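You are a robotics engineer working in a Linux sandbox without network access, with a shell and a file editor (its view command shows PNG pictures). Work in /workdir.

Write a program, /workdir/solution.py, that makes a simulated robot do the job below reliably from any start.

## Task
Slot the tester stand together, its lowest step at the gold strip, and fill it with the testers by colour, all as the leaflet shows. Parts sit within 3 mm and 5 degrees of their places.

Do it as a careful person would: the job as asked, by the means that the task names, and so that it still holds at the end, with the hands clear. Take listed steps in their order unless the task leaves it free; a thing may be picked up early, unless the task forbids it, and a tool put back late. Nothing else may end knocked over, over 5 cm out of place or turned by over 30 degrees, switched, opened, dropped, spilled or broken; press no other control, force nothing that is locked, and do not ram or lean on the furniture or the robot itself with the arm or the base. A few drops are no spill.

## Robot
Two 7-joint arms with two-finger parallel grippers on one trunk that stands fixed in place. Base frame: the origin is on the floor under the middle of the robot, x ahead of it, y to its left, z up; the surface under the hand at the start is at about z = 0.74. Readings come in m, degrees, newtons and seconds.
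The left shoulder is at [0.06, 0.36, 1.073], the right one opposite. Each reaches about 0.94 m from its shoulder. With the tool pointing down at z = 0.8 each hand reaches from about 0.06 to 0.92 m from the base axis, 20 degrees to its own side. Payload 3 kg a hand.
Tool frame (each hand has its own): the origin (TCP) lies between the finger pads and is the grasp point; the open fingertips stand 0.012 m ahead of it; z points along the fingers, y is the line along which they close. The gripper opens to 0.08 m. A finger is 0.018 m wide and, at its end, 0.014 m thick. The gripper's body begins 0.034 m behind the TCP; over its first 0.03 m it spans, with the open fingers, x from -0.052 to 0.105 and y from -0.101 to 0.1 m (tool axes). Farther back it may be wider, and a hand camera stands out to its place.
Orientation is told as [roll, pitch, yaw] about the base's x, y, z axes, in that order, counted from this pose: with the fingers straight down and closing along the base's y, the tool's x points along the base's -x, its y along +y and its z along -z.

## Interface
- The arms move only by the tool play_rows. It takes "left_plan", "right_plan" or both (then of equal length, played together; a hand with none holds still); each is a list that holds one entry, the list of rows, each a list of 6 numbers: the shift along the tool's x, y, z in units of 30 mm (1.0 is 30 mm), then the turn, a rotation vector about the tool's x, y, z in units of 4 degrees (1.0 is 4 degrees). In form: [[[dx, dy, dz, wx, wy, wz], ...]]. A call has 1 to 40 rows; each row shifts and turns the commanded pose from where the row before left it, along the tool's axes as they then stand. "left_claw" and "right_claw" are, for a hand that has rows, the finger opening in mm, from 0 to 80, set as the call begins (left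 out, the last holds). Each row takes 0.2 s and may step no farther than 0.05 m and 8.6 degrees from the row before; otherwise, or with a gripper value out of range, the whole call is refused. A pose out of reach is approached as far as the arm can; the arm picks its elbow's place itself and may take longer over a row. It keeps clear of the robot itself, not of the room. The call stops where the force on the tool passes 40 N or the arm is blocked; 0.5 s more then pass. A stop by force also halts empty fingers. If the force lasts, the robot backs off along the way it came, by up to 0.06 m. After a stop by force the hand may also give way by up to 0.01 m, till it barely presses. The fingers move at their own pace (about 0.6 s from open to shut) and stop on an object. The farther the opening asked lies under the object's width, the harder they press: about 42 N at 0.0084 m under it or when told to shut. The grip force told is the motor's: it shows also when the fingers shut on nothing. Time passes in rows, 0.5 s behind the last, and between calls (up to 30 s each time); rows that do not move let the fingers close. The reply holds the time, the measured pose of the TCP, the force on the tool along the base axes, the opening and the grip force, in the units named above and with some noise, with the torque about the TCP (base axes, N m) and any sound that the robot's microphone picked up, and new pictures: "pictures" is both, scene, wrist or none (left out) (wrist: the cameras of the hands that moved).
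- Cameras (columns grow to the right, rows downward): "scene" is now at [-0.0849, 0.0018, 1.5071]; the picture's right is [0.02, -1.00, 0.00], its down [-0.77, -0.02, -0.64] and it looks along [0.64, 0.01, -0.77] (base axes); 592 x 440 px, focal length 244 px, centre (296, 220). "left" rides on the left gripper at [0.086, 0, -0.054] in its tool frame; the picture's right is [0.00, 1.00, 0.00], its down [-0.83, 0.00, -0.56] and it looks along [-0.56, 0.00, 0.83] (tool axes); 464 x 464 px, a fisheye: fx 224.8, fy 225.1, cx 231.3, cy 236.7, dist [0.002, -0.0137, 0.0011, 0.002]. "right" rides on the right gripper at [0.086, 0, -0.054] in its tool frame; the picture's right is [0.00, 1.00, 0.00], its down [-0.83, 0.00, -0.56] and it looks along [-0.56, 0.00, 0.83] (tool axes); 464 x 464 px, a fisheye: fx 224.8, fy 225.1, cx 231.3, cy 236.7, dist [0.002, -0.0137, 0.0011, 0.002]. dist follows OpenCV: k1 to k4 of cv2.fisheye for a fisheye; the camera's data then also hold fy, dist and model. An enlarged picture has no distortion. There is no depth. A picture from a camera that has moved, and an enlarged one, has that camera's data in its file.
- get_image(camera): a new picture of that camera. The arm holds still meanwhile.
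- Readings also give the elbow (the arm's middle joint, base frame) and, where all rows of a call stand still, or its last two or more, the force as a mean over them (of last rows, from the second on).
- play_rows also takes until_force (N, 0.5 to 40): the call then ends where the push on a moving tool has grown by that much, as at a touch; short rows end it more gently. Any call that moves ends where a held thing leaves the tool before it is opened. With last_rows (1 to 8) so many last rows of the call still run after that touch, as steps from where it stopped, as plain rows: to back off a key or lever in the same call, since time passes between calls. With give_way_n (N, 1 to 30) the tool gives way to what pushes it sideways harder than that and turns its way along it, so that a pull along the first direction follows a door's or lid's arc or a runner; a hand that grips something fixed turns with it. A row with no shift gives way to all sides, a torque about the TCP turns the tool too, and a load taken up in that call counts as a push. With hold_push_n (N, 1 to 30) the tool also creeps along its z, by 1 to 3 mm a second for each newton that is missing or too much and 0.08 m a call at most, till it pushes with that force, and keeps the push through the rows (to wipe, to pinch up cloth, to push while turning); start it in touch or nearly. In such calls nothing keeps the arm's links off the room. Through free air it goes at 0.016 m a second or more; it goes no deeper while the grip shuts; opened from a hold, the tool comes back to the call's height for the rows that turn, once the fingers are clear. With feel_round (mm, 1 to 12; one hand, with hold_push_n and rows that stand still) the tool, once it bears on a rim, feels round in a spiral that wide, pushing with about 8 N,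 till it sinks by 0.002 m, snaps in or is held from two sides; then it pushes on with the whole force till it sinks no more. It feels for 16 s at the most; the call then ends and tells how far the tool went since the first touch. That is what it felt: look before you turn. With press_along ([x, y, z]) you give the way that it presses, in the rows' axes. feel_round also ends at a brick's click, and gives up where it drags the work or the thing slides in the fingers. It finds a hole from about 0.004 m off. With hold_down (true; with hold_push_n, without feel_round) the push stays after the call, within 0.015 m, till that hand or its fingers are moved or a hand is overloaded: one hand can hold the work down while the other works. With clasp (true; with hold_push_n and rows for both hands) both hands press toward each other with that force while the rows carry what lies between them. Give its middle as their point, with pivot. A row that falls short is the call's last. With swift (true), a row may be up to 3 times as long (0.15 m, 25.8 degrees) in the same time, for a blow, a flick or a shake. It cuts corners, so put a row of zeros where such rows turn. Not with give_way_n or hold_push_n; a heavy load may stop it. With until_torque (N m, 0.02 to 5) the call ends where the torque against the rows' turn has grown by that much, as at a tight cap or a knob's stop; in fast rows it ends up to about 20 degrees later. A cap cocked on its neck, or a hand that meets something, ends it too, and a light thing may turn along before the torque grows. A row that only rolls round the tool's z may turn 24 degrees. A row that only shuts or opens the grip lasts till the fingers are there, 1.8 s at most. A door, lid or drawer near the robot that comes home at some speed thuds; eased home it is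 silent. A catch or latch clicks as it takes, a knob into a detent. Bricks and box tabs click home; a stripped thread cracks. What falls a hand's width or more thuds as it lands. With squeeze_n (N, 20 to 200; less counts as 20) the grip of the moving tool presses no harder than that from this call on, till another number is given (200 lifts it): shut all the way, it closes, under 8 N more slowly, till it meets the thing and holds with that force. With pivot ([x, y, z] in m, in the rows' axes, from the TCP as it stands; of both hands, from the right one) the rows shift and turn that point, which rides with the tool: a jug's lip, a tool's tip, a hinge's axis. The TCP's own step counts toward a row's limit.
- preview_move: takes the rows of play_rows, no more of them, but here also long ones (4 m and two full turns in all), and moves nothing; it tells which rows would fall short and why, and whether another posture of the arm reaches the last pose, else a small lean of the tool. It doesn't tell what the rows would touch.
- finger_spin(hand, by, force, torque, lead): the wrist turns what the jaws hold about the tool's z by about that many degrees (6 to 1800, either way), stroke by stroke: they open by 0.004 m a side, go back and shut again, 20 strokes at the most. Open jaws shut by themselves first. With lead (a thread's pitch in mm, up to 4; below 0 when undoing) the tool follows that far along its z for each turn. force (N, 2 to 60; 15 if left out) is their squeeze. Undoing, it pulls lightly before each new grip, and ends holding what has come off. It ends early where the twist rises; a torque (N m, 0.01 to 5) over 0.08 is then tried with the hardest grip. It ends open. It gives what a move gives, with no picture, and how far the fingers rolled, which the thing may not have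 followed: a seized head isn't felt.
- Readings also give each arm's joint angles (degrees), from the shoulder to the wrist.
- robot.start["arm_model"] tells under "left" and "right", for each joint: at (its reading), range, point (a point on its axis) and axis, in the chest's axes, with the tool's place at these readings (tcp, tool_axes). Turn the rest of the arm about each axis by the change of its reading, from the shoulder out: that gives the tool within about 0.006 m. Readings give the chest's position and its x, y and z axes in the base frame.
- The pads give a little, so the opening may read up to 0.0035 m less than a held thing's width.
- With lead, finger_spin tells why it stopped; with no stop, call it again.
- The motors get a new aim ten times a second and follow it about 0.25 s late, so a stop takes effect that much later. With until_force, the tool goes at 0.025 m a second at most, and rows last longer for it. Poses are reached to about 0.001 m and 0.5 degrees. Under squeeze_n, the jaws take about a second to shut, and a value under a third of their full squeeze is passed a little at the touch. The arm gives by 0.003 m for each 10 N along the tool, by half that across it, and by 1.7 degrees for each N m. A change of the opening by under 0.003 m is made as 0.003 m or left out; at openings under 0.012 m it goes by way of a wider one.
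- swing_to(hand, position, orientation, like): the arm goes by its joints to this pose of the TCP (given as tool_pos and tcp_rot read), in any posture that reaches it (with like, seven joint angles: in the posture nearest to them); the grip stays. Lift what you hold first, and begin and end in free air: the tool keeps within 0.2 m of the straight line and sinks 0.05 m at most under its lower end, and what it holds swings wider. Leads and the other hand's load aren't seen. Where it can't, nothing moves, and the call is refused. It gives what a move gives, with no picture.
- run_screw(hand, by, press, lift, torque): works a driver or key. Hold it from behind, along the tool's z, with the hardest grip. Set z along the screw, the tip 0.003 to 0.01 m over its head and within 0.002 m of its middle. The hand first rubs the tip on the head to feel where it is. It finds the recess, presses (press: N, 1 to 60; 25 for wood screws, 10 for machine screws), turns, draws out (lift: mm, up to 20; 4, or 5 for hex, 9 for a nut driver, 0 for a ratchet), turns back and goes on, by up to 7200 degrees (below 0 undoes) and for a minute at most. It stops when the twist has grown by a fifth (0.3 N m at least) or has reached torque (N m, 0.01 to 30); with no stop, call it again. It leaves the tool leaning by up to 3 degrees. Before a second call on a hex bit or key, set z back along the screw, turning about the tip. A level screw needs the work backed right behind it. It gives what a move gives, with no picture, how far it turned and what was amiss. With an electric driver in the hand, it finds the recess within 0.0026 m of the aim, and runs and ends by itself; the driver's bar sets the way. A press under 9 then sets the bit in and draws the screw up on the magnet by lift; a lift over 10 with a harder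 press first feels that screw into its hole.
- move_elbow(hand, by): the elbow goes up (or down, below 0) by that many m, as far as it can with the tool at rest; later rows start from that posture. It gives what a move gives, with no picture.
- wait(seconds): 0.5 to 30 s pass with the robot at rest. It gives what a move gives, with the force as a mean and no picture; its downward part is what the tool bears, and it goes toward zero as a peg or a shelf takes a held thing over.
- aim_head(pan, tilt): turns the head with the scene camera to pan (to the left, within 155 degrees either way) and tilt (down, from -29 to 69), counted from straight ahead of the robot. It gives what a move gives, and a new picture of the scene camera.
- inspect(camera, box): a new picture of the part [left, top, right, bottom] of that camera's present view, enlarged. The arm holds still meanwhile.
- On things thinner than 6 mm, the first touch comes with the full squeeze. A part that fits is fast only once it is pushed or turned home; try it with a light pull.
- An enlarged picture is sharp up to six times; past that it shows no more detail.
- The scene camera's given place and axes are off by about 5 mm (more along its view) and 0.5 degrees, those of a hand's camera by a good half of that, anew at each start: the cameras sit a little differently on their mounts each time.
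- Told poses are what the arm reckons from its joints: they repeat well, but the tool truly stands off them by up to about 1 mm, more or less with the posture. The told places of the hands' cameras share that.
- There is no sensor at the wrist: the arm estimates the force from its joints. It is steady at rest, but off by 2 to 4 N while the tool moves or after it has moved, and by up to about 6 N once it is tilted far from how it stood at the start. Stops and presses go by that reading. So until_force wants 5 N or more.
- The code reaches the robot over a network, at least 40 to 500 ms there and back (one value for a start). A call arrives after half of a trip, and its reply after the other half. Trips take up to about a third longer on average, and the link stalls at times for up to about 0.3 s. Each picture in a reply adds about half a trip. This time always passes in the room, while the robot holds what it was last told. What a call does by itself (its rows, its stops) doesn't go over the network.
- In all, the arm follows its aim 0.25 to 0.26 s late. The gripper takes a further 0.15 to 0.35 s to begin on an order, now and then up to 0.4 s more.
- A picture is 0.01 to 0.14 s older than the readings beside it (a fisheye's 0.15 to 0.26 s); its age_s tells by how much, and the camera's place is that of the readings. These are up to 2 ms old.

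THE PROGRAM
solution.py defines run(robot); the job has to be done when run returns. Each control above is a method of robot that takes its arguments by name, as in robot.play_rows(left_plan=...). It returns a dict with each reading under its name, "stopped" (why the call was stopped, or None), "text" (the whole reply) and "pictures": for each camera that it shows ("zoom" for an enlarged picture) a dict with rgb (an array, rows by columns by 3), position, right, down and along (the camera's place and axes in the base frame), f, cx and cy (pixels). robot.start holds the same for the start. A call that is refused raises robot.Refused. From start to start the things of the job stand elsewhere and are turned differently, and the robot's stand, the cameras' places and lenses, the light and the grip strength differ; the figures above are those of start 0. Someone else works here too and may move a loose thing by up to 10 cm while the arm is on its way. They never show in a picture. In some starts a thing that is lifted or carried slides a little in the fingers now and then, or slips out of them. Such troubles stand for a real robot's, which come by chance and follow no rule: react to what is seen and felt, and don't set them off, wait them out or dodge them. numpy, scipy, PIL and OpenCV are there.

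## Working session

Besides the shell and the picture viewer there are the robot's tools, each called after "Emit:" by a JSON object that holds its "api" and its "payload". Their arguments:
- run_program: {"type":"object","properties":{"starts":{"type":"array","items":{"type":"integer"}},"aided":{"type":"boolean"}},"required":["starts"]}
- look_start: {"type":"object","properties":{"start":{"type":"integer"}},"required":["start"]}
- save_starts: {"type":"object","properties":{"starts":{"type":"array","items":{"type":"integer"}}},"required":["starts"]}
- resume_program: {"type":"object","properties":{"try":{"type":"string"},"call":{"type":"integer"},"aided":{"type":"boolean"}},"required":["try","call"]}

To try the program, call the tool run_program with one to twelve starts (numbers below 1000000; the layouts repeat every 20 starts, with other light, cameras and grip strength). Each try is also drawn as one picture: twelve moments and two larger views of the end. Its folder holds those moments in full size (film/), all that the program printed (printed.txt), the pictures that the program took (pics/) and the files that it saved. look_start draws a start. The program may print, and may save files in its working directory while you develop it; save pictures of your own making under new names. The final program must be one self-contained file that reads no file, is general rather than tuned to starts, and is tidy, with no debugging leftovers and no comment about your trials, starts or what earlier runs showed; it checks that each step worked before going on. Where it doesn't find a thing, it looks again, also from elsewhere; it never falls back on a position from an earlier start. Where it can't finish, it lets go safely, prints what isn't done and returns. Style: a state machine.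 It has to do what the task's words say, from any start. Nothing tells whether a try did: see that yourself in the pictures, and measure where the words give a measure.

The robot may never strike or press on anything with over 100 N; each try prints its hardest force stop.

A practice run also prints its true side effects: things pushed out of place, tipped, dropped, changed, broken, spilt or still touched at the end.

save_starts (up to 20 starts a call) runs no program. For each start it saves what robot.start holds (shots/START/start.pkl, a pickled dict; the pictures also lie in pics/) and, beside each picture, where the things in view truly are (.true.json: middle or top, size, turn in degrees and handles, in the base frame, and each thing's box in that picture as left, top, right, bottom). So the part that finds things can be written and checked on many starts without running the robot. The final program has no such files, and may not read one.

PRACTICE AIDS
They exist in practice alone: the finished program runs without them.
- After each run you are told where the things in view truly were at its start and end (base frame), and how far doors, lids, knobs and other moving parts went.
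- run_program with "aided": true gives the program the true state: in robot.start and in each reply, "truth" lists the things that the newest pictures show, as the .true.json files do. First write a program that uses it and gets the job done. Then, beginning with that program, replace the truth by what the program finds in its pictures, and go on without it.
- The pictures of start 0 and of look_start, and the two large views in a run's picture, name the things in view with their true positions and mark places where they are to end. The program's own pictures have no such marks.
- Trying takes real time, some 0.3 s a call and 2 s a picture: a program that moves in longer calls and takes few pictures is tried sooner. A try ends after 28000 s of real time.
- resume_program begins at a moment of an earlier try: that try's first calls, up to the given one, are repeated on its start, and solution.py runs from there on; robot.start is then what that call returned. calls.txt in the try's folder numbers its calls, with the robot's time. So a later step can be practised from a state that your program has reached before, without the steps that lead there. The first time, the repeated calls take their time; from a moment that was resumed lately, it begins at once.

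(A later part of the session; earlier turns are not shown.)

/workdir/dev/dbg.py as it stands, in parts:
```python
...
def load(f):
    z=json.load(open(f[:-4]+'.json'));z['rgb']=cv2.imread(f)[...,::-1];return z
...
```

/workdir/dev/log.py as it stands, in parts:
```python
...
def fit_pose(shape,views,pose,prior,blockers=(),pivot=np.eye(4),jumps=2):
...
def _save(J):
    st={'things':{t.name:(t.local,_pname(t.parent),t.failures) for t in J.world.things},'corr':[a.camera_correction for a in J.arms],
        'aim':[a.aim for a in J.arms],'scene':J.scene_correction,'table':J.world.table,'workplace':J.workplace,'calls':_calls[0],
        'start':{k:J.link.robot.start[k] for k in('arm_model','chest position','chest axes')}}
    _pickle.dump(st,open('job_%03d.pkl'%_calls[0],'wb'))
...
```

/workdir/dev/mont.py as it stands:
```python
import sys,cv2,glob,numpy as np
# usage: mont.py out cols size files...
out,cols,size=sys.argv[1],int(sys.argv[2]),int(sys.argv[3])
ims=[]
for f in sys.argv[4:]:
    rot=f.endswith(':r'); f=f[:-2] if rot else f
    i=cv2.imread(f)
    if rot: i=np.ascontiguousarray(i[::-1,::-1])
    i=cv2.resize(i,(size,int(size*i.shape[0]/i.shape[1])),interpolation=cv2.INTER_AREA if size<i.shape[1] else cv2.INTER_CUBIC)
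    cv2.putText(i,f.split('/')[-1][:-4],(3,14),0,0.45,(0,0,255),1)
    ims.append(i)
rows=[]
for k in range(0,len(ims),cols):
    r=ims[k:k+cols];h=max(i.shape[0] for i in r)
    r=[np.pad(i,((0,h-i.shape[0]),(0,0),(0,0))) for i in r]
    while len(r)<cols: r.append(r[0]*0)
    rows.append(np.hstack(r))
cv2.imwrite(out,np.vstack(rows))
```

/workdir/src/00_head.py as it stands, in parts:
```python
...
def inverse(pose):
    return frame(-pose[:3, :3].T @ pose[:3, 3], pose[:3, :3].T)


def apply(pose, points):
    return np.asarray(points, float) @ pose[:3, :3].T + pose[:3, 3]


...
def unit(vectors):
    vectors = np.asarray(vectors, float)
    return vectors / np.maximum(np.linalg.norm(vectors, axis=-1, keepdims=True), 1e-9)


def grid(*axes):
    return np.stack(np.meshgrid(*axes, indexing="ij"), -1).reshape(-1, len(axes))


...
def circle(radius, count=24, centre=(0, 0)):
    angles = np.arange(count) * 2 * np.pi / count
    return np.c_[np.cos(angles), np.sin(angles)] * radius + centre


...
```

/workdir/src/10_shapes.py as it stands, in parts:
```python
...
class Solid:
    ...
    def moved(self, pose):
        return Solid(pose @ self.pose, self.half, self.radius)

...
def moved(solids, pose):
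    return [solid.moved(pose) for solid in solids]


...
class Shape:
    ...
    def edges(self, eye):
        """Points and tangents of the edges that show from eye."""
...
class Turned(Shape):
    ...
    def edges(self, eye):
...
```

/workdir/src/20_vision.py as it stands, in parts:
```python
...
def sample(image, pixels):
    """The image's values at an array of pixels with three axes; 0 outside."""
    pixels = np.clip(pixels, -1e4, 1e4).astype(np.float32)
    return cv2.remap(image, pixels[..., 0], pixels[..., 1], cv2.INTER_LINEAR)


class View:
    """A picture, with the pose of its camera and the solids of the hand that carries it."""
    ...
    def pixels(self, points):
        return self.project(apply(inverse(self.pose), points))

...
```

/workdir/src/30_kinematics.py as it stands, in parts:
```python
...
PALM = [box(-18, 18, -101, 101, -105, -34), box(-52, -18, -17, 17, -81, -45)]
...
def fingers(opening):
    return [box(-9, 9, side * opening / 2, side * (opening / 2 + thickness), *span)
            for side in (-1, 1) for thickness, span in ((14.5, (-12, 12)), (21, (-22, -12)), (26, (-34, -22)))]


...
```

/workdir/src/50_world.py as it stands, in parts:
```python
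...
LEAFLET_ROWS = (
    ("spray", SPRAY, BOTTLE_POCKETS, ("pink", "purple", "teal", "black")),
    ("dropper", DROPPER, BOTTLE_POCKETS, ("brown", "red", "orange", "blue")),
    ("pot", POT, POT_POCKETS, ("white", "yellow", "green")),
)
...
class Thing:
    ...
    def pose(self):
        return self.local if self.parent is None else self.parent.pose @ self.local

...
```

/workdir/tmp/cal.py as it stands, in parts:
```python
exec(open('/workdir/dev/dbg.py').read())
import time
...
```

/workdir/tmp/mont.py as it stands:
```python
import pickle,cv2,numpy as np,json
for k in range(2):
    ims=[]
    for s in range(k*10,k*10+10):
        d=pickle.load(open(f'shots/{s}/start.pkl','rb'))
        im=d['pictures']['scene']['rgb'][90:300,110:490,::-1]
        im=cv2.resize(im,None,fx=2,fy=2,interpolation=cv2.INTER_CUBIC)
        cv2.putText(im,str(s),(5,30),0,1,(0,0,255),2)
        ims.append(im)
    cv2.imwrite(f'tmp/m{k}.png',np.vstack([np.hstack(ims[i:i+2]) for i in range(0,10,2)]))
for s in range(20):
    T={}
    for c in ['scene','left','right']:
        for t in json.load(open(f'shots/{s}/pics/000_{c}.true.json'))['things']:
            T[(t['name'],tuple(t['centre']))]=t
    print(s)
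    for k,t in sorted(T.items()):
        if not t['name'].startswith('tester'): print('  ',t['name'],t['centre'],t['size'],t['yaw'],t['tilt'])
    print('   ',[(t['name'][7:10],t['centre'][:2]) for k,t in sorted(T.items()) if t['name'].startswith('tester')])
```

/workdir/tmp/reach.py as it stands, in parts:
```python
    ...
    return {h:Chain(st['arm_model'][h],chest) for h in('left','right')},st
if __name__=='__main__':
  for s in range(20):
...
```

```bash
cd /workdir && sed -n '/STATE take pink/,$p' runs/013_start60/log.txt | head -36 | cut -c1-170
```

```text
320.8 #154 STATE take pink spray right turn 15 grip [0] seating True
323.0 #155     play_ r 1  [ 545.7   72.5 1034.4] [ -0.1 -20.5  -7.9] F [-0.6  1.4  0.9] gap 13.8  
324.9 #156     swing r 0  [ 394.4   17.3 1034.8] [  0.1 -20.   15. ] F [-0.3  0.5  1.4] gap 13.8  
326.9 #157     play_ r 6 {'right_claw': 31.5} [394.2  17.6 859.8] [  0.1 -19.9  15. ] F [-1.9  0.9  1.6] gap 31.8  
326.9 #157    LOOK right 157
326.9 #157       fit SPRAY pr 5.0 d [-0.6 -0.1  0.   0.  -0.  -0. ] q 0.75 128
326.9 #157       fit group22 pr 5.0 d [ 1.4  0.1  0.  -0.   0.   0.2] q 0.54 850
326.9 #157       fit SPRAY pr 5.0 d [4.6 0.2 0.  0.  0.  0. ] q 0.76 29
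326.9 #157       fit SPRAY pr 5 d [-10.3  -1.8  -0.    0.    0.   -0. ] q 0.26 122
326.9 #157       fit SPRAY pr 5 d [ 2.1 -3.4  0.   0.   0.   0. ] q 0.50 24
326.9 #157    find teal spray False  near
326.9 #157       fit DROPPER pr 5.0 d [ 4.6  4.9 -0.  -0.  -0.   0. ] q 0.68 115
326.9 #157       fit DROPPER pr 5.0 d [ 0.6  0.1 -0.   0.  -0.   0. ] q 0.61 115
326.9 #157       fit POT pr 5.0 d [-0.4  0.3 -0.   0.  -0.   0. ] q 0.85 127
328.9 #158     play_ r 2  [393.5  17.5 845.4] [  0.1 -19.9  14.9] F [-0.4  1.1  0.9] gap 31.8  
331.1 #159     play_ r 1 {'until_force': 10} [393.7  17.6 809.3] [  0.1 -19.8  14.9] F [-1.5  0.6  2.4] gap 31.8  
332.5 #160     play_ r 1 {'right_claw': 0.0} [393.6  17.6 809.8] [  0.1 -19.8  14.9] F [-1.1  0.1  2.8] gap 18.3  
333.9 #161     play_ r 3  [393.9  17.5 834.9] [  0.1 -19.8  14.9] F [-1.4  0.6  1.5] gap 18.3  
333.9 #161 STATE put pink spray right turn 15 grip [0] seating True
335.7 #162     play_ r 4  [ 393.7   17.  1008.2] [  0.  -19.8  15. ] F [-1.7  2.2  0.2] gap 18.3  
339.3 #163     swing r 0  [ 520.5   31.1 1009.2] [  0.3 -20.   82.2] F [-1.8  1.   2.2] gap 18.3  
340.5 #164     play_ r 2  [ 520.6   31.2 1009. ] [  0.3 -20.   82.7] F [-1.9  0.5  2. ] gap 18.3  
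340.5 #164    LOOK right 164
340.5 #164       fit SPRAY pr 1.2 d [-0.   0.  -0.8  0.   0.2 -0. ] q 0.78 110
340.5 #164       fit SPRAY pr 5 d [-0.4  0.  -0.7  0.1  0.6 -0. ] q 0.76 110
340.5 #164       fit group22 pr 5.0 d [-0.8 -0.5  0.  -0.   0.  -0.1] q 0.81 1290
340.5 #164       fit group1 pr 1.2 d [ 0.1 -0.3  0.4 -0.  -0.  -0. ] q 0.89 388
343.1 #165     play_ r 6  [520.4  30.3 945.5] [  0.2 -19.9  82.3] F [-1.9  3.2  0.4] gap 18.3  
343.1 #165    LOOK right 165
343.1 #165       fit SPRAY pr 1.2 d [ 0.5 -0.1 -1.1 -0.  -0.3  0. ] q 0.81 123
343.1 #165       fit SPRAY pr 5 d [ 0.4 -0.  -8.5  0.1 -0.4 -0. ] q 0.72 96
343.1 #165       fit group22 pr 5.0 d [ 0.1 -0.1  0.   0.   0.   0. ] q 0.79 1168
343.1 #165       fit group1 pr 1.2 d [ 0.1 -0.2  0.4 -0.  -0.  -0.1] q 0.91 362
344.8 #166     play_ r 2  [520.4  31.5 936.5] [  0.2 -19.9  82.3] F [-1.3  2.8  1.8] gap 18.3  
346.6 #167     play_ r 1 {'until_force': 9} [520.5  31.4 924. ] [  0.2 -19.9  82.3] F [-3.3  1.5  1.6] gap 18.3 STOP the force on the tool changed by as much as was asked
347.8 #168     play_ r 2  [520.5  31.4 924. ] [  0.2 -19.9  82.3] F [-3.3  1.7  1.3] gap 18.3  
```

```bash
cd /workdir && sed -n '/STATE take pink/,$p' runs/013_start60/log.txt | sed -n 37,44p | cut -c1-170; python3 dev/mont.py tmp/m.jpg 2 800 runs/013_start60/ov_157.jpg runs/013_start60/ov_164.jpg runs/013_start60/ov_165.jpg runs/013_start60/ov_168.jpg
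```

```text
347.8 #168    LOOK right 168
347.8 #168       fit SPRAY pr 1.2 d [ 0.9  0.1 -0.2  0.1  0.2 -0. ] q 0.66 110
347.8 #168       fit SPRAY pr 5 d [ -4.1   0.1 -15.9   0.1  -0.1  -0. ] q 0.81 70
347.8 #168       fit group22 pr 5.0 d [-0.   0.4  0.   0.   0.   0. ] q 0.69 1030
347.8 #168       fit group1 pr 1.2 d [ 0.1 -0.3  0.6 -0.   0.  -0.1] q 0.89 342
347.8 #168    SLIDE pink spray r False end-home [-0.1 -0.1  2.4] miss 18.6 fails 0
349.7 #169     play_ r 3  [520.5  31.3 952.9] [  0.2 -19.9  82.3] F [-2.   1.5 -0.9] gap 18.3  
349.7 #169 STATE failed pink spray
```

View /workdir/tmp/m.jpg

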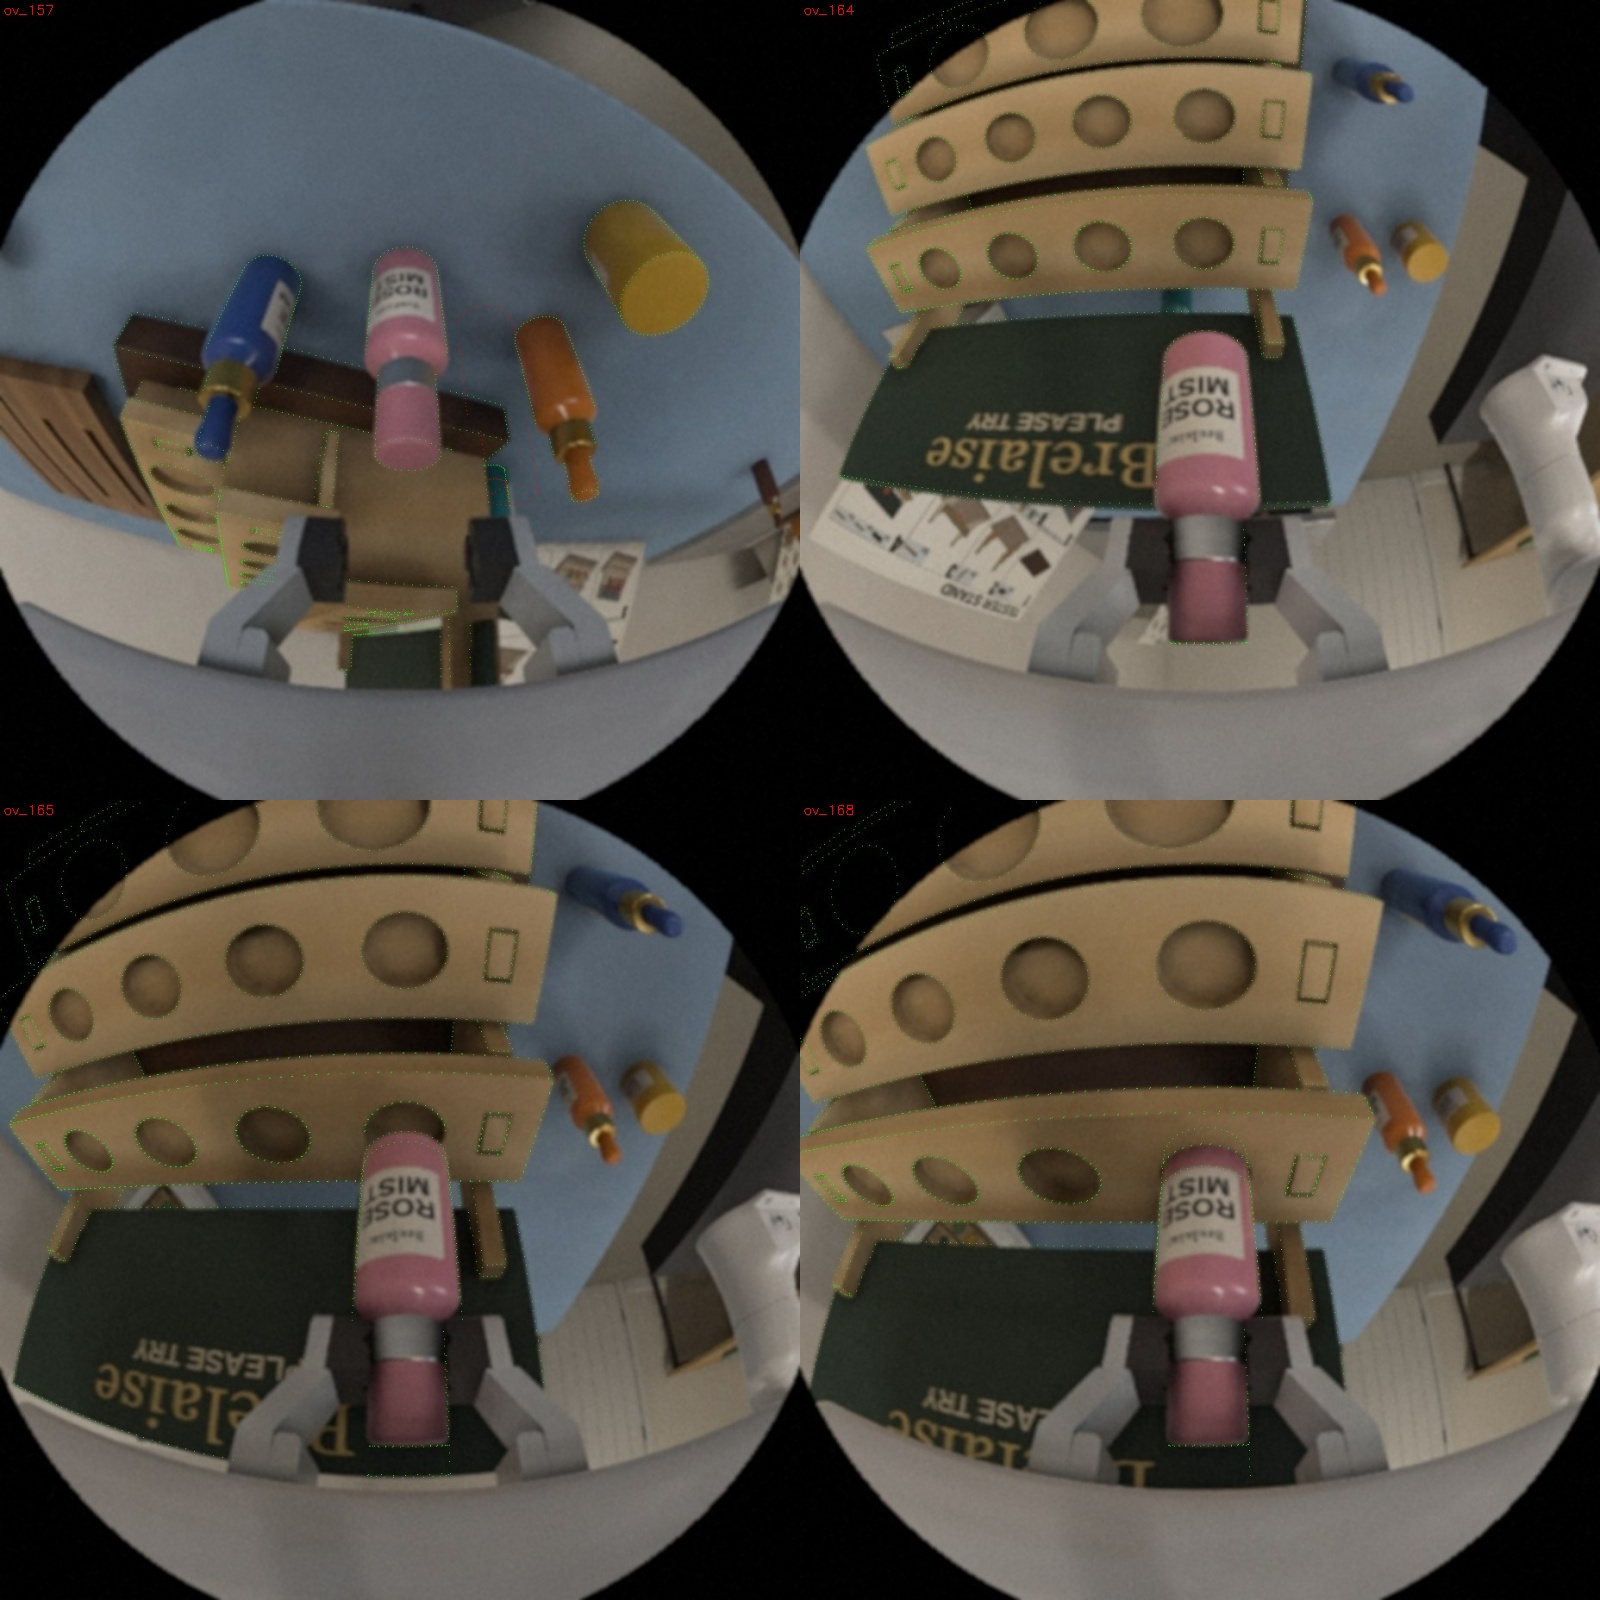

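```bash
cd /workdir && sed -n '/STATE put cross/,$p' runs/013_start62/log.txt | grep -E "LOOK|fit|SLIDE|STOP" | head -34 | cut -c1-130; sed -n '/STATE put header/,$p' runs/013_start62/log.txt | grep -E "LOOK|fit|SLIDE|STOP" | head -18 | cut -c1-130
```

```text
144.7 #73    LOOK left 73
144.7 #73       fit BRACE pr 1.2 d [ 0.4  0.6 -0.   0.1 -0.1 -0. ] q 0.86 71
144.7 #73       fit BRACE pr 5 d [ 0.4  0.6 -0.2  0.2 -0.2 -0. ] q 0.86 71
144.7 #73       fit group17 pr 5.0 d [ 0.7  0.7  0.  -0.  -0.  -0.2] q 0.78 877
144.7 #73       fit group16 pr 1.2 d [-0.2  0.   0.5 -0.  -0.  -0. ] q 0.67 525
147.3 #74    LOOK left 74
147.3 #74       fit BRACE pr 1.2 d [ 0.2  0.2 -0.7  0.3 -0.3 -0.1] q 0.84 70
147.3 #74       fit BRACE pr 5 d [ 0.2  0.1 -1.   0.4 -0.5 -0.1] q 0.86 70
147.3 #74       fit group17 pr 5.0 d [ 0.2  0.   0.  -0.  -0.   0.1] q 0.77 669
147.3 #74       fit group16 pr 1.2 d [-0.5  0.4  1.1 -0.  -0.  -0. ] q 0.75 313
152.6 #77    LOOK left 77
152.6 #77       fit BRACE pr 1.2 d [-0.5 -0.2  0.5 -0.1  0.   0.1] q 0.99 71
152.6 #77       fit BRACE pr 5 d [-0.5 -0.2  0.5 -0.1  0.   0.1] q 0.97 71
152.6 #77       fit group17 pr 5.0 d [-0.3  1.1  0.   0.   0.   0.2] q 0.45 342
152.6 #77       fit PLINTH pr 5 d [10.  -3.2  0.   0.   0.   8.3] q 0.22 489
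152.6 #77    SLIDE cross brace l False end-home [ 0.5  0.5 -0.9] miss -1.0 fails 0
158.3 #81    LOOK left 81
158.3 #81       fit BRACE pr 1.2 d [ 0.1  0.  -0.1 -0.1 -0.2  0. ] q 0.82 71
158.3 #81       fit BRACE pr 5 d [ 0.2  0.1 -0.3 -0.1 -0.3 -0. ] q 0.82 71
158.3 #81       fit group17 pr 5.0 d [-0.3  0.3  0.  -0.  -0.  -0. ] q 0.78 851
158.3 #81       fit group16 pr 1.2 d [-0.2  0.2  0.4 -0.   0.  -0. ] q 0.69 504
160.7 #82    LOOK left 82
160.7 #82       fit BRACE pr 1.2 d [-0.1 -0.1 -0.8  0.2 -0.1 -0. ] q 0.83 71
160.7 #82       fit BRACE pr 5 d [-0.1 -0.1 -1.   0.2 -0.3 -0. ] q 0.86 71
160.7 #82       fit group17 pr 5.0 d [ 0.6 -0.9  0.  -0.  -0.   0.1] q 0.69 662
160.7 #82       fit group16 pr 1.2 d [-0.6  0.9  1.4 -0.   0.  -0.1] q 0.74 313
165.1 #84     play_ l 2 {'until_force': 9} [610.3  61.8 810.6] [   0.5  -11.6 -101.6] F [-1.4  0.9 -0.1] gap 5.7 STOP the force on
166.2 #85    LOOK left 85
166.2 #85       fit BRACE pr 1.2 d [ 0.1  0.1  0.9 -0.1 -0.1  0. ] q 1.00 72
166.2 #85       fit BRACE pr 5 d [ 0.1  0.1  0.9 -0.1 -0.1  0. ] q 1.00 72
166.2 #85       fit group17 pr 5.0 d [-0.1  2.1  0.  -0.   0.   0.1] q 0.39 356
166.2 #85       fit PLINTH pr 5 d [0.9 1.6 0.  0.  0.  4. ] q 0.21 489
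166.2 #85       fit PLINTH pr 5 d [ -2.7 -12.    0.    0.    0.   -6.1] q 0.23 500
166.2 #85    SLIDE cross brace l False end-home [ 0.4 -0.5 -0.3] miss -1.0 fails 1
318.1 #170    LOOK right 170
318.1 #170       fit SIGN pr 1.2 d [ 0.6  0.7 -0.7 -0.2  0.5  0.2] q 0.81 68
318.1 #170       fit SIGN pr 5 d [-0.7  0.5 -3.3 -0.2  1.3  0.3] q 0.84 58
318.1 #170       fit group21 pr 5.0 d [-0.1 -1.3 -0.   0.  -0.  -0.1] q 0.78 1176
318.1 #170       fit group16 pr 1.2 d [ 0.7 -1.1  0.3 -0.  -0.   0.5] q 0.68 176
320.0 #171    LOOK right 171
320.0 #171       fit SIGN pr 1.2 d [ 0.1 -0.1  0.6  0.1 -0.2 -0.1] q 0.89 70
320.0 #171       fit SIGN pr 5 d [ 0.1 -0.   0.6  0.1 -0.2 -0.1] q 0.89 70
320.0 #171       fit group21 pr 5.0 d [ 0.2 -0.1 -0.   0.  -0.  -0. ] q 0.75 1196
320.0 #171       fit group16 pr 1.2 d [ 1.  -1.2  0.3  0.   0.   0.6] q 0.69 178
323.9 #173     play_ r 1 {'until_force': 9} [669.2 -57.5 975.3] [  0.1 -20.7  79.6] F [-0.5  0.2  3.2] gap 5.7 STOP the force on t
325.1 #174    LOOK right 174
325.1 #174       fit SIGN pr 1.2 d [ 0.3  0.4  1.8 -0.6 -0.7 -0.1] q 0.67 78
325.1 #174       fit SIGN pr 5 d [ 0.2  0.  -0.2 -0.  -3.3  0.1] q 0.89 83
325.1 #174       fit group21 pr 5.0 d [-2.2 -0.3  0.   0.  -0.   0.1] q 0.61 1211
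325.1 #174       fit group16 pr 1.2 d [-1.6 -0.5  0.9  0.  -0.   0.5] q 0.66 212
325.1 #174    SLIDE header sign r False end-home [ 0.1 -0.5 12.3] miss 23.7 fails 0
330.4 #178    LOOK right 178
```

```bash
cd /workdir && python3 dev/mont.py tmp/m.jpg 2 800 runs/013_start62/ov_074.jpg runs/013_start62/ov_077.jpg runs/013_start62/ov_171.jpg runs/013_start62/ov_174.jpg
```

```text
(no output)
```

View /workdir/tmp/m.jpg

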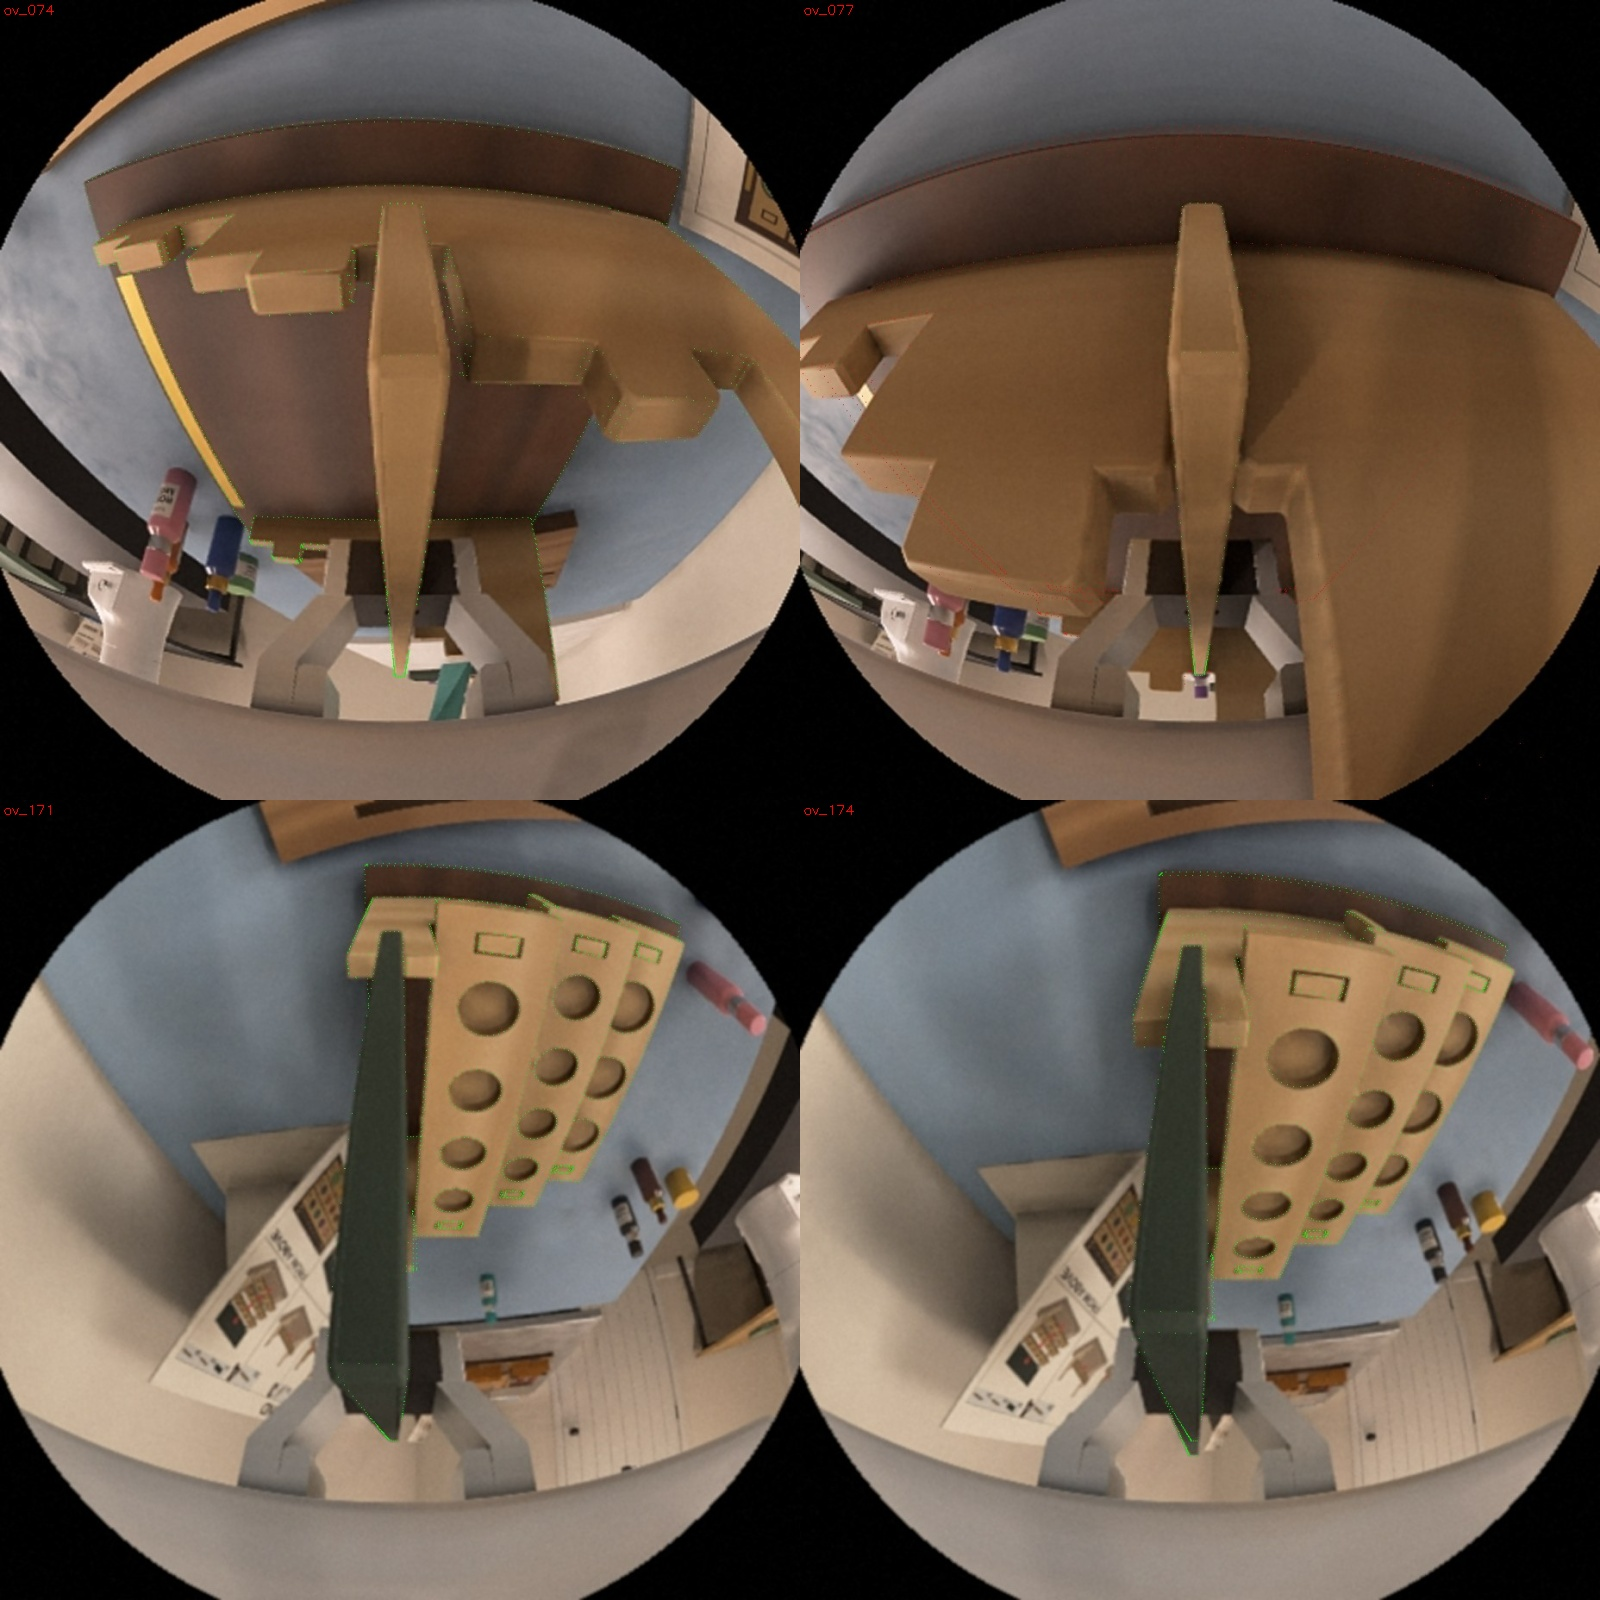

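```bash
cd /workdir && sed -n '/STATE take red/,$p' runs/013_start63/log.txt | grep -E "LOOK|fit DROP|SLIDE|STOP|claw" | head -18 | cut -c1-150; sed -n '/STATE take top/,/STATE put top/p' runs/013_start63/log.txt | grep -vE "play_|swing" | cut -c1-130 | head -30; n=($(sed -n '/STATE take red/,$p' runs/013_start63/log.txt | grep LOOK | head -4 | awk '{printf "runs/013_start63/ov_%03d.jpg ",$NF}')); python3 dev/mont.py tmp/m.jpg 2 700 ${n[@]}
```

```text
437.0 #241     play_ r 4 {'right_claw': 31.5} [ 411.9 -339.3  860. ] [  -0.1  -28.  -180. ] F [-1.5  0.7  0.2] gap 31.2  
437.0 #241    LOOK right 241
437.0 #241       fit DROPPER pr 5.0 d [-0.9  1.9 -0.   0.  -0.   0. ] q 0.82 114
441.4 #244     play_ r 1 {'right_claw': 0.0} [ 412.  -337.1  810.9] [ -0.1 -27.9 180. ] F [-0.7  2.3  6.1] gap 18.0  
448.1 #248    LOOK right 248
448.1 #248       fit DROPPER pr 1.2 d [-0.6 -0.5 -0.7  0.2  0.1 -0.1] q 0.69 98
448.1 #248       fit DROPPER pr 5 d [-2.6 -0.4  0.2  0.2  2.7 -0.1] q 0.77 98
450.4 #249    LOOK right 249
450.4 #249       fit DROPPER pr 1.2 d [-0.3  0.5  2.2 -0.2 -0.   0.1] q 0.78 98
450.4 #249       fit DROPPER pr 5 d [-2.2  0.5  3.4 -0.2  2.   0.1] q 0.80 98
453.2 #251     play_ r 1 {'until_force': 9} [616.7  26.7 901.2] [  0.  -27.9 172. ] F [0.6 0.3 1.4] gap 18.0 STOP the force on the tool changed by as 
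463.3 #252     play_ r 3 {'hold_push_n': 10, 'feel_round': 3} [612.7  27.2 893. ] [ -0.3 -28.3 172.3] F [-0.8  1.   1.5] gap 18.0 STOP it sank and bea
464.2 #253    LOOK right 253
464.2 #253       fit DROPPER pr 1.2 d [-0.5  0.6 -0.1  0.2 -0.2 -0.1] q 0.52 98
464.2 #253       fit DROPPER pr 5 d [-2.5 -0.  -5.  -0.5 -0.4  0.3] q 0.63 98
464.2 #253    SLIDE red dropper r False end-home [-3.8  0.4  0. ] miss 6.8 fails 0
469.0 #257    LOOK right 257
469.0 #257       fit DROPPER pr 1.2 d [ 2.5  0.3  2.4 -0.3  0.1  0.1] q 0.72 98
207.8 #110 STATE take top shelf left turn 180 grip [0] seating True
211.9 #112    LOOK left 112
211.9 #112       fit group1 pr 5.0 d [ 2.  -1.   0.  -0.   0.   0.3] q 0.99 388
218.9 #117 STATE failed top shelf
218.9 #117 STATE choose
218.9 #117 STATE take top shelf left turn 180 grip [0] seating True
220.2 #118    LOOK left 118
220.2 #118       fit group1 pr 5.0 d [-1.4  6.  -0.   0.   0.   1.6] q 0.17 388
220.2 #118       fit BOTTLE_SHELF pr 5 d [ 1.5 -0.1  0.  -0.  -0.  -1.1] q 0.97 388
220.2 #118       fit BOTTLE_SHELF pr 5 d [12.4 -1.   0.  -0.  -0.  -1.1] q 0.49 388
220.2 #118       fit BOTTLE_SHELF pr 5 d [-5.1 -1.4  0.  -0.  -0.  -1.1] q 0.47 388
220.2 #118       fit group0 pr 1 d [-0.4  0.2 -0.  -0.   0.   0. ] q 0.06 96
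220.2 #118       fit group0 pr 1 d [-0.   0.2  0.   0.  -0.   0. ] q 1.00 128
220.2 #118       fit group0 pr 1 d [ 2.3  0.6 -0.  -0.   0.  -0. ] q 0.14 96
220.2 #118       fit group0 pr 1 d [ 0.4 -0.   0.   0.   0.   0. ] q 0.06 128
220.2 #118       fit group0 pr 1 d [-2.8  0.4 -0.  -0.   0.   0. ] q 0.14 96
220.2 #118       fit group0 pr 1 d [ 0.8  0.2  0.  -0.  -0.  -0. ] q 0.08 128
220.2 #118    find top shelf True [375.6 478.2 740.  -59.1] near
220.2 #118 STATE failed top shelf
220.2 #118 STATE choose
220.2 #118 STATE take top shelf left turn 180 grip [0] seating True
223.0 #120    LOOK left 120
223.0 #120       fit group1 pr 5.0 d [-0.1  0.1  0.  -0.   0.  -0.1] q 0.97 388
223.0 #120       fit DROPPER pr 5.0 d [ 1.8 -0.9 -0.   0.   0.   0. ] q 0.70 115
228.9 #124 STATE put top shelf left turn 180 grip [0] seating True
```

View /workdir/tmp/m.jpg

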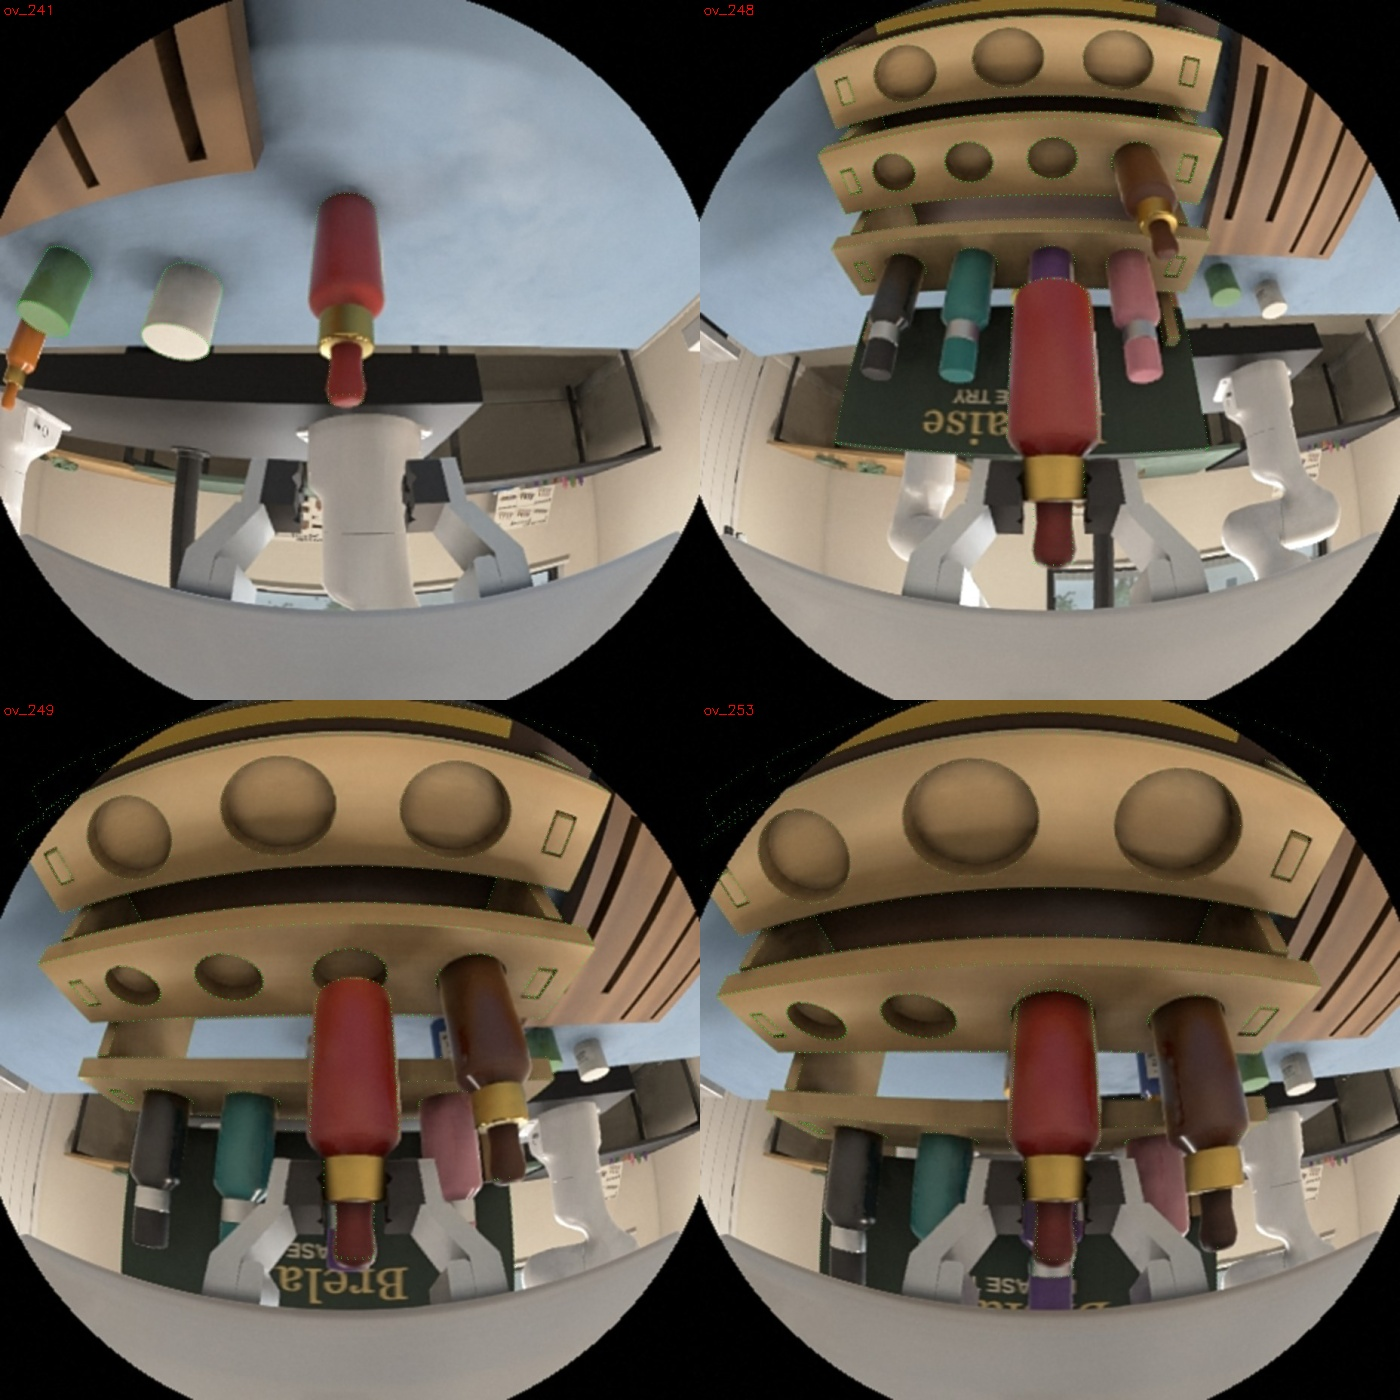

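```bash
cd /workdir && sed -n '/STATE take top/,/STATE failed/p' runs/013_start63/log.txt | head -12| cut -c1-190; for s in 60 62 63; do grep -E "STATE take|claw': 0.0" runs/013_start$s/log.txt | awk '/STATE/{n=$5" "$6} /claw/{printf "%s:%s ", n, $NF}'; echo; done
cat > tmp/crop.py <<'EOF'
# rectified close views of held / standing testers
exec(open('/workdir/dev/dbg.py').read())
def view_of(d,n):
    S=pickle.load(open(f'{d}/st_{n:03d}.pkl','rb'))
    fs=glob.glob(f'{d}/pics/*_left.json')+glob.glob(f'{d}/pics/*_right.json')
    import os
    for side in('left','right'):
        tool=S['tools'][side][0]; eye=apply(tool,[86,0,-54])
        for f in sorted(fs):
            if side in os.path.basename(f) and np.linalg.norm(np.array(json.load(open(f))['position'])*1000-eye)<0.45 and S['tools'][side][0][2,3]<1125:
                return View(load(f[:-5]+'.png'),S['corr'][side],moved(fingers(S['tools'][side][1])+PALM,tool)),S,side
def rect(v,pose,k=7):
    e=apply(inverse(pose),v.eye); w=unit(np.array([-e[1],e[0],0]))
    g=grid(np.arange(100,-16,-1/k),np.arange(-24,24,1/k)); P=apply(pose,g[:,1:]*w+g[:,:1]*[0,0,1])
    im=(sample(v.rgb,v.pixels(P).reshape(116*k,48*k,2))[...,::-1]*255).astype(np.uint8).copy()
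    return im,lambda p:(lambda r,n:(lambda q:np.c_[(q@w+24)*k,(100-q[:,2])*k])(e+r*(-(e@n)/(r@n))[:,None]))(p-e,np.cross(w,[0,0,1]))
if __name__=='__main__':
    ims=[]
    for a in sys.argv[1:]:
        d,n,name=a.split(':'); v,S,side=view_of('runs/'+d,int(n)); pose=[p for t,p,_ in S['things'] if t.startswith(name)][0]
        shape=[s for k,s,_,c in LEAFLET_ROWS if name in c][0]
        f=fit_pose(shape,[v],pose,(1.5,1.5,0.01,0,0,0)) if pose[2,3]<742 else fit_pose(shape,[v],pose,(1,1,1,.3,.3,0)); pose=f.pose
        im,to=rect(v,pose); P,_=shape.edges(apply(inverse(pose),v.eye))
        for u in to(P): cv2.circle(im,(int(u[0]),int(u[1])),1,(0,255,0),-1)
        cv2.putText(im,'%.2f'%f.quality,(3,15),0,.5,(0,0,255)); ims.append(im)
    cv2.imwrite('tmp/m.jpg',np.hstack(ims))
EOF
grep -E "STATE (take|put)|LOOK" runs/013_start63/log.txt | awk '/STATE/{printf "\n%s %s %s:",$4,$5,$6} /LOOK/{printf " %s",$NF}' | tail -24 | head -16;  grep -E "STATE (take|put)|LOOK" runs/012_start61/log.txt | awk '/STATE/{printf "\n%s %s %s:",$4,$5,$6} /LOOK/{printf " %s",$NF}' | head -3
```

```text
207.8 #110 STATE take top shelf left turn 180 grip [0] seating True
210.7 #111     swing l 0  [400.6 531.3 885.1] [   0.2    0.  -150.9] F [-0.6  0.2  0.4] gap 34.8  
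211.9 #112     play_ l 3 {'left_claw': 35.0} [400.7 532.1 860.5] [   0.1   -0.1 -151. ] F [-1.8  0.7  0.3] gap 34.8  
211.9 #112    LOOK left 112
211.9 #112       fit group1 pr 5.0 d [ 2.  -1.   0.  -0.   0.   0.3] q 0.99 388
213.4 #113     play_ l 4  [400.4 529.9 792.3] [   0.1   -0.1 -151. ] F [-1.7  0.2  0.7] gap 34.8  
215.4 #114     play_ l 1 {'until_force': 10} [401.1 529.9 756.7] [   0.1   -0.1 -151. ] F [-0.8 -0.8  1.1] gap 34.8  
216.6 #115     play_ l 1 {'left_claw': 0.0} [401.1 529.9 756.6] [   0.1   -0.1 -151. ] F [-0.9 -0.7  0.9] gap 0.0  
217.8 #116     play_ l 1 {'left_claw': 35.0} [401.1 529.9 756.6] [   0.1   -0.1 -151. ] F [-0.9 -0.5  0.9] gap 35.0  
218.9 #117     play_ l 3  [400.7 529.5 859.7] [   0.    0. -151.] F [-0.6  0.7 -1.5] gap 35.0  
218.9 #117 STATE failed top shelf
218.9 #117 STATE take top shelf left turn 180 grip [0] seating True
left cheek:8.7 right cheek:8.7 header sign:5.7 header sign:5.7 cross brace:5.7 cross brace:6.0 pot shelf:26.1 middle shelf:25.8 top shelf:25.8 pink spray:18.3 
left cheek:8.7 right cheek:8.7 header sign:5.7 cross brace:5.4 pot shelf:25.8 middle shelf:25.8 top shelf:25.8 pink spray:18.3 purple spray:18.3 purple spray:18.3 teal spray:18.3 teal spray:18.3 teal spray:18.3 black spray:18.3 brown dropper:18.0 
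left cheek:8.9 right cheek:8.9 header sign:6.0 cross brace:5.8 pot shelf:25.9 middle shelf:25.9 top shelf:0.0 top shelf:25.9 pink spray:18.2 purple spray:18.5 teal spray:18.5 black spray:18.5 brown dropper:18.2 red dropper:18.0 
take top shelf: 120
put top shelf: 127 128 131
put top shelf: 135 136 139 141
put header sign: 144 145 148 150
take pink spray: 153
put pink spray: 160 161 164 166
take purple spray: 169
put purple spray: 176 177 180 182
take teal spray: 185
put teal spray: 192 193 196 198
take black spray: 201
put black spray: 208 209 212 214
take brown dropper: 217
put brown dropper: 224 225 229
put brown dropper: 233 234 237 239
take red dropper: 241
 7 9 11 15 17 19
take white pot: 24
put white pot: 31 32 36 40 47
```

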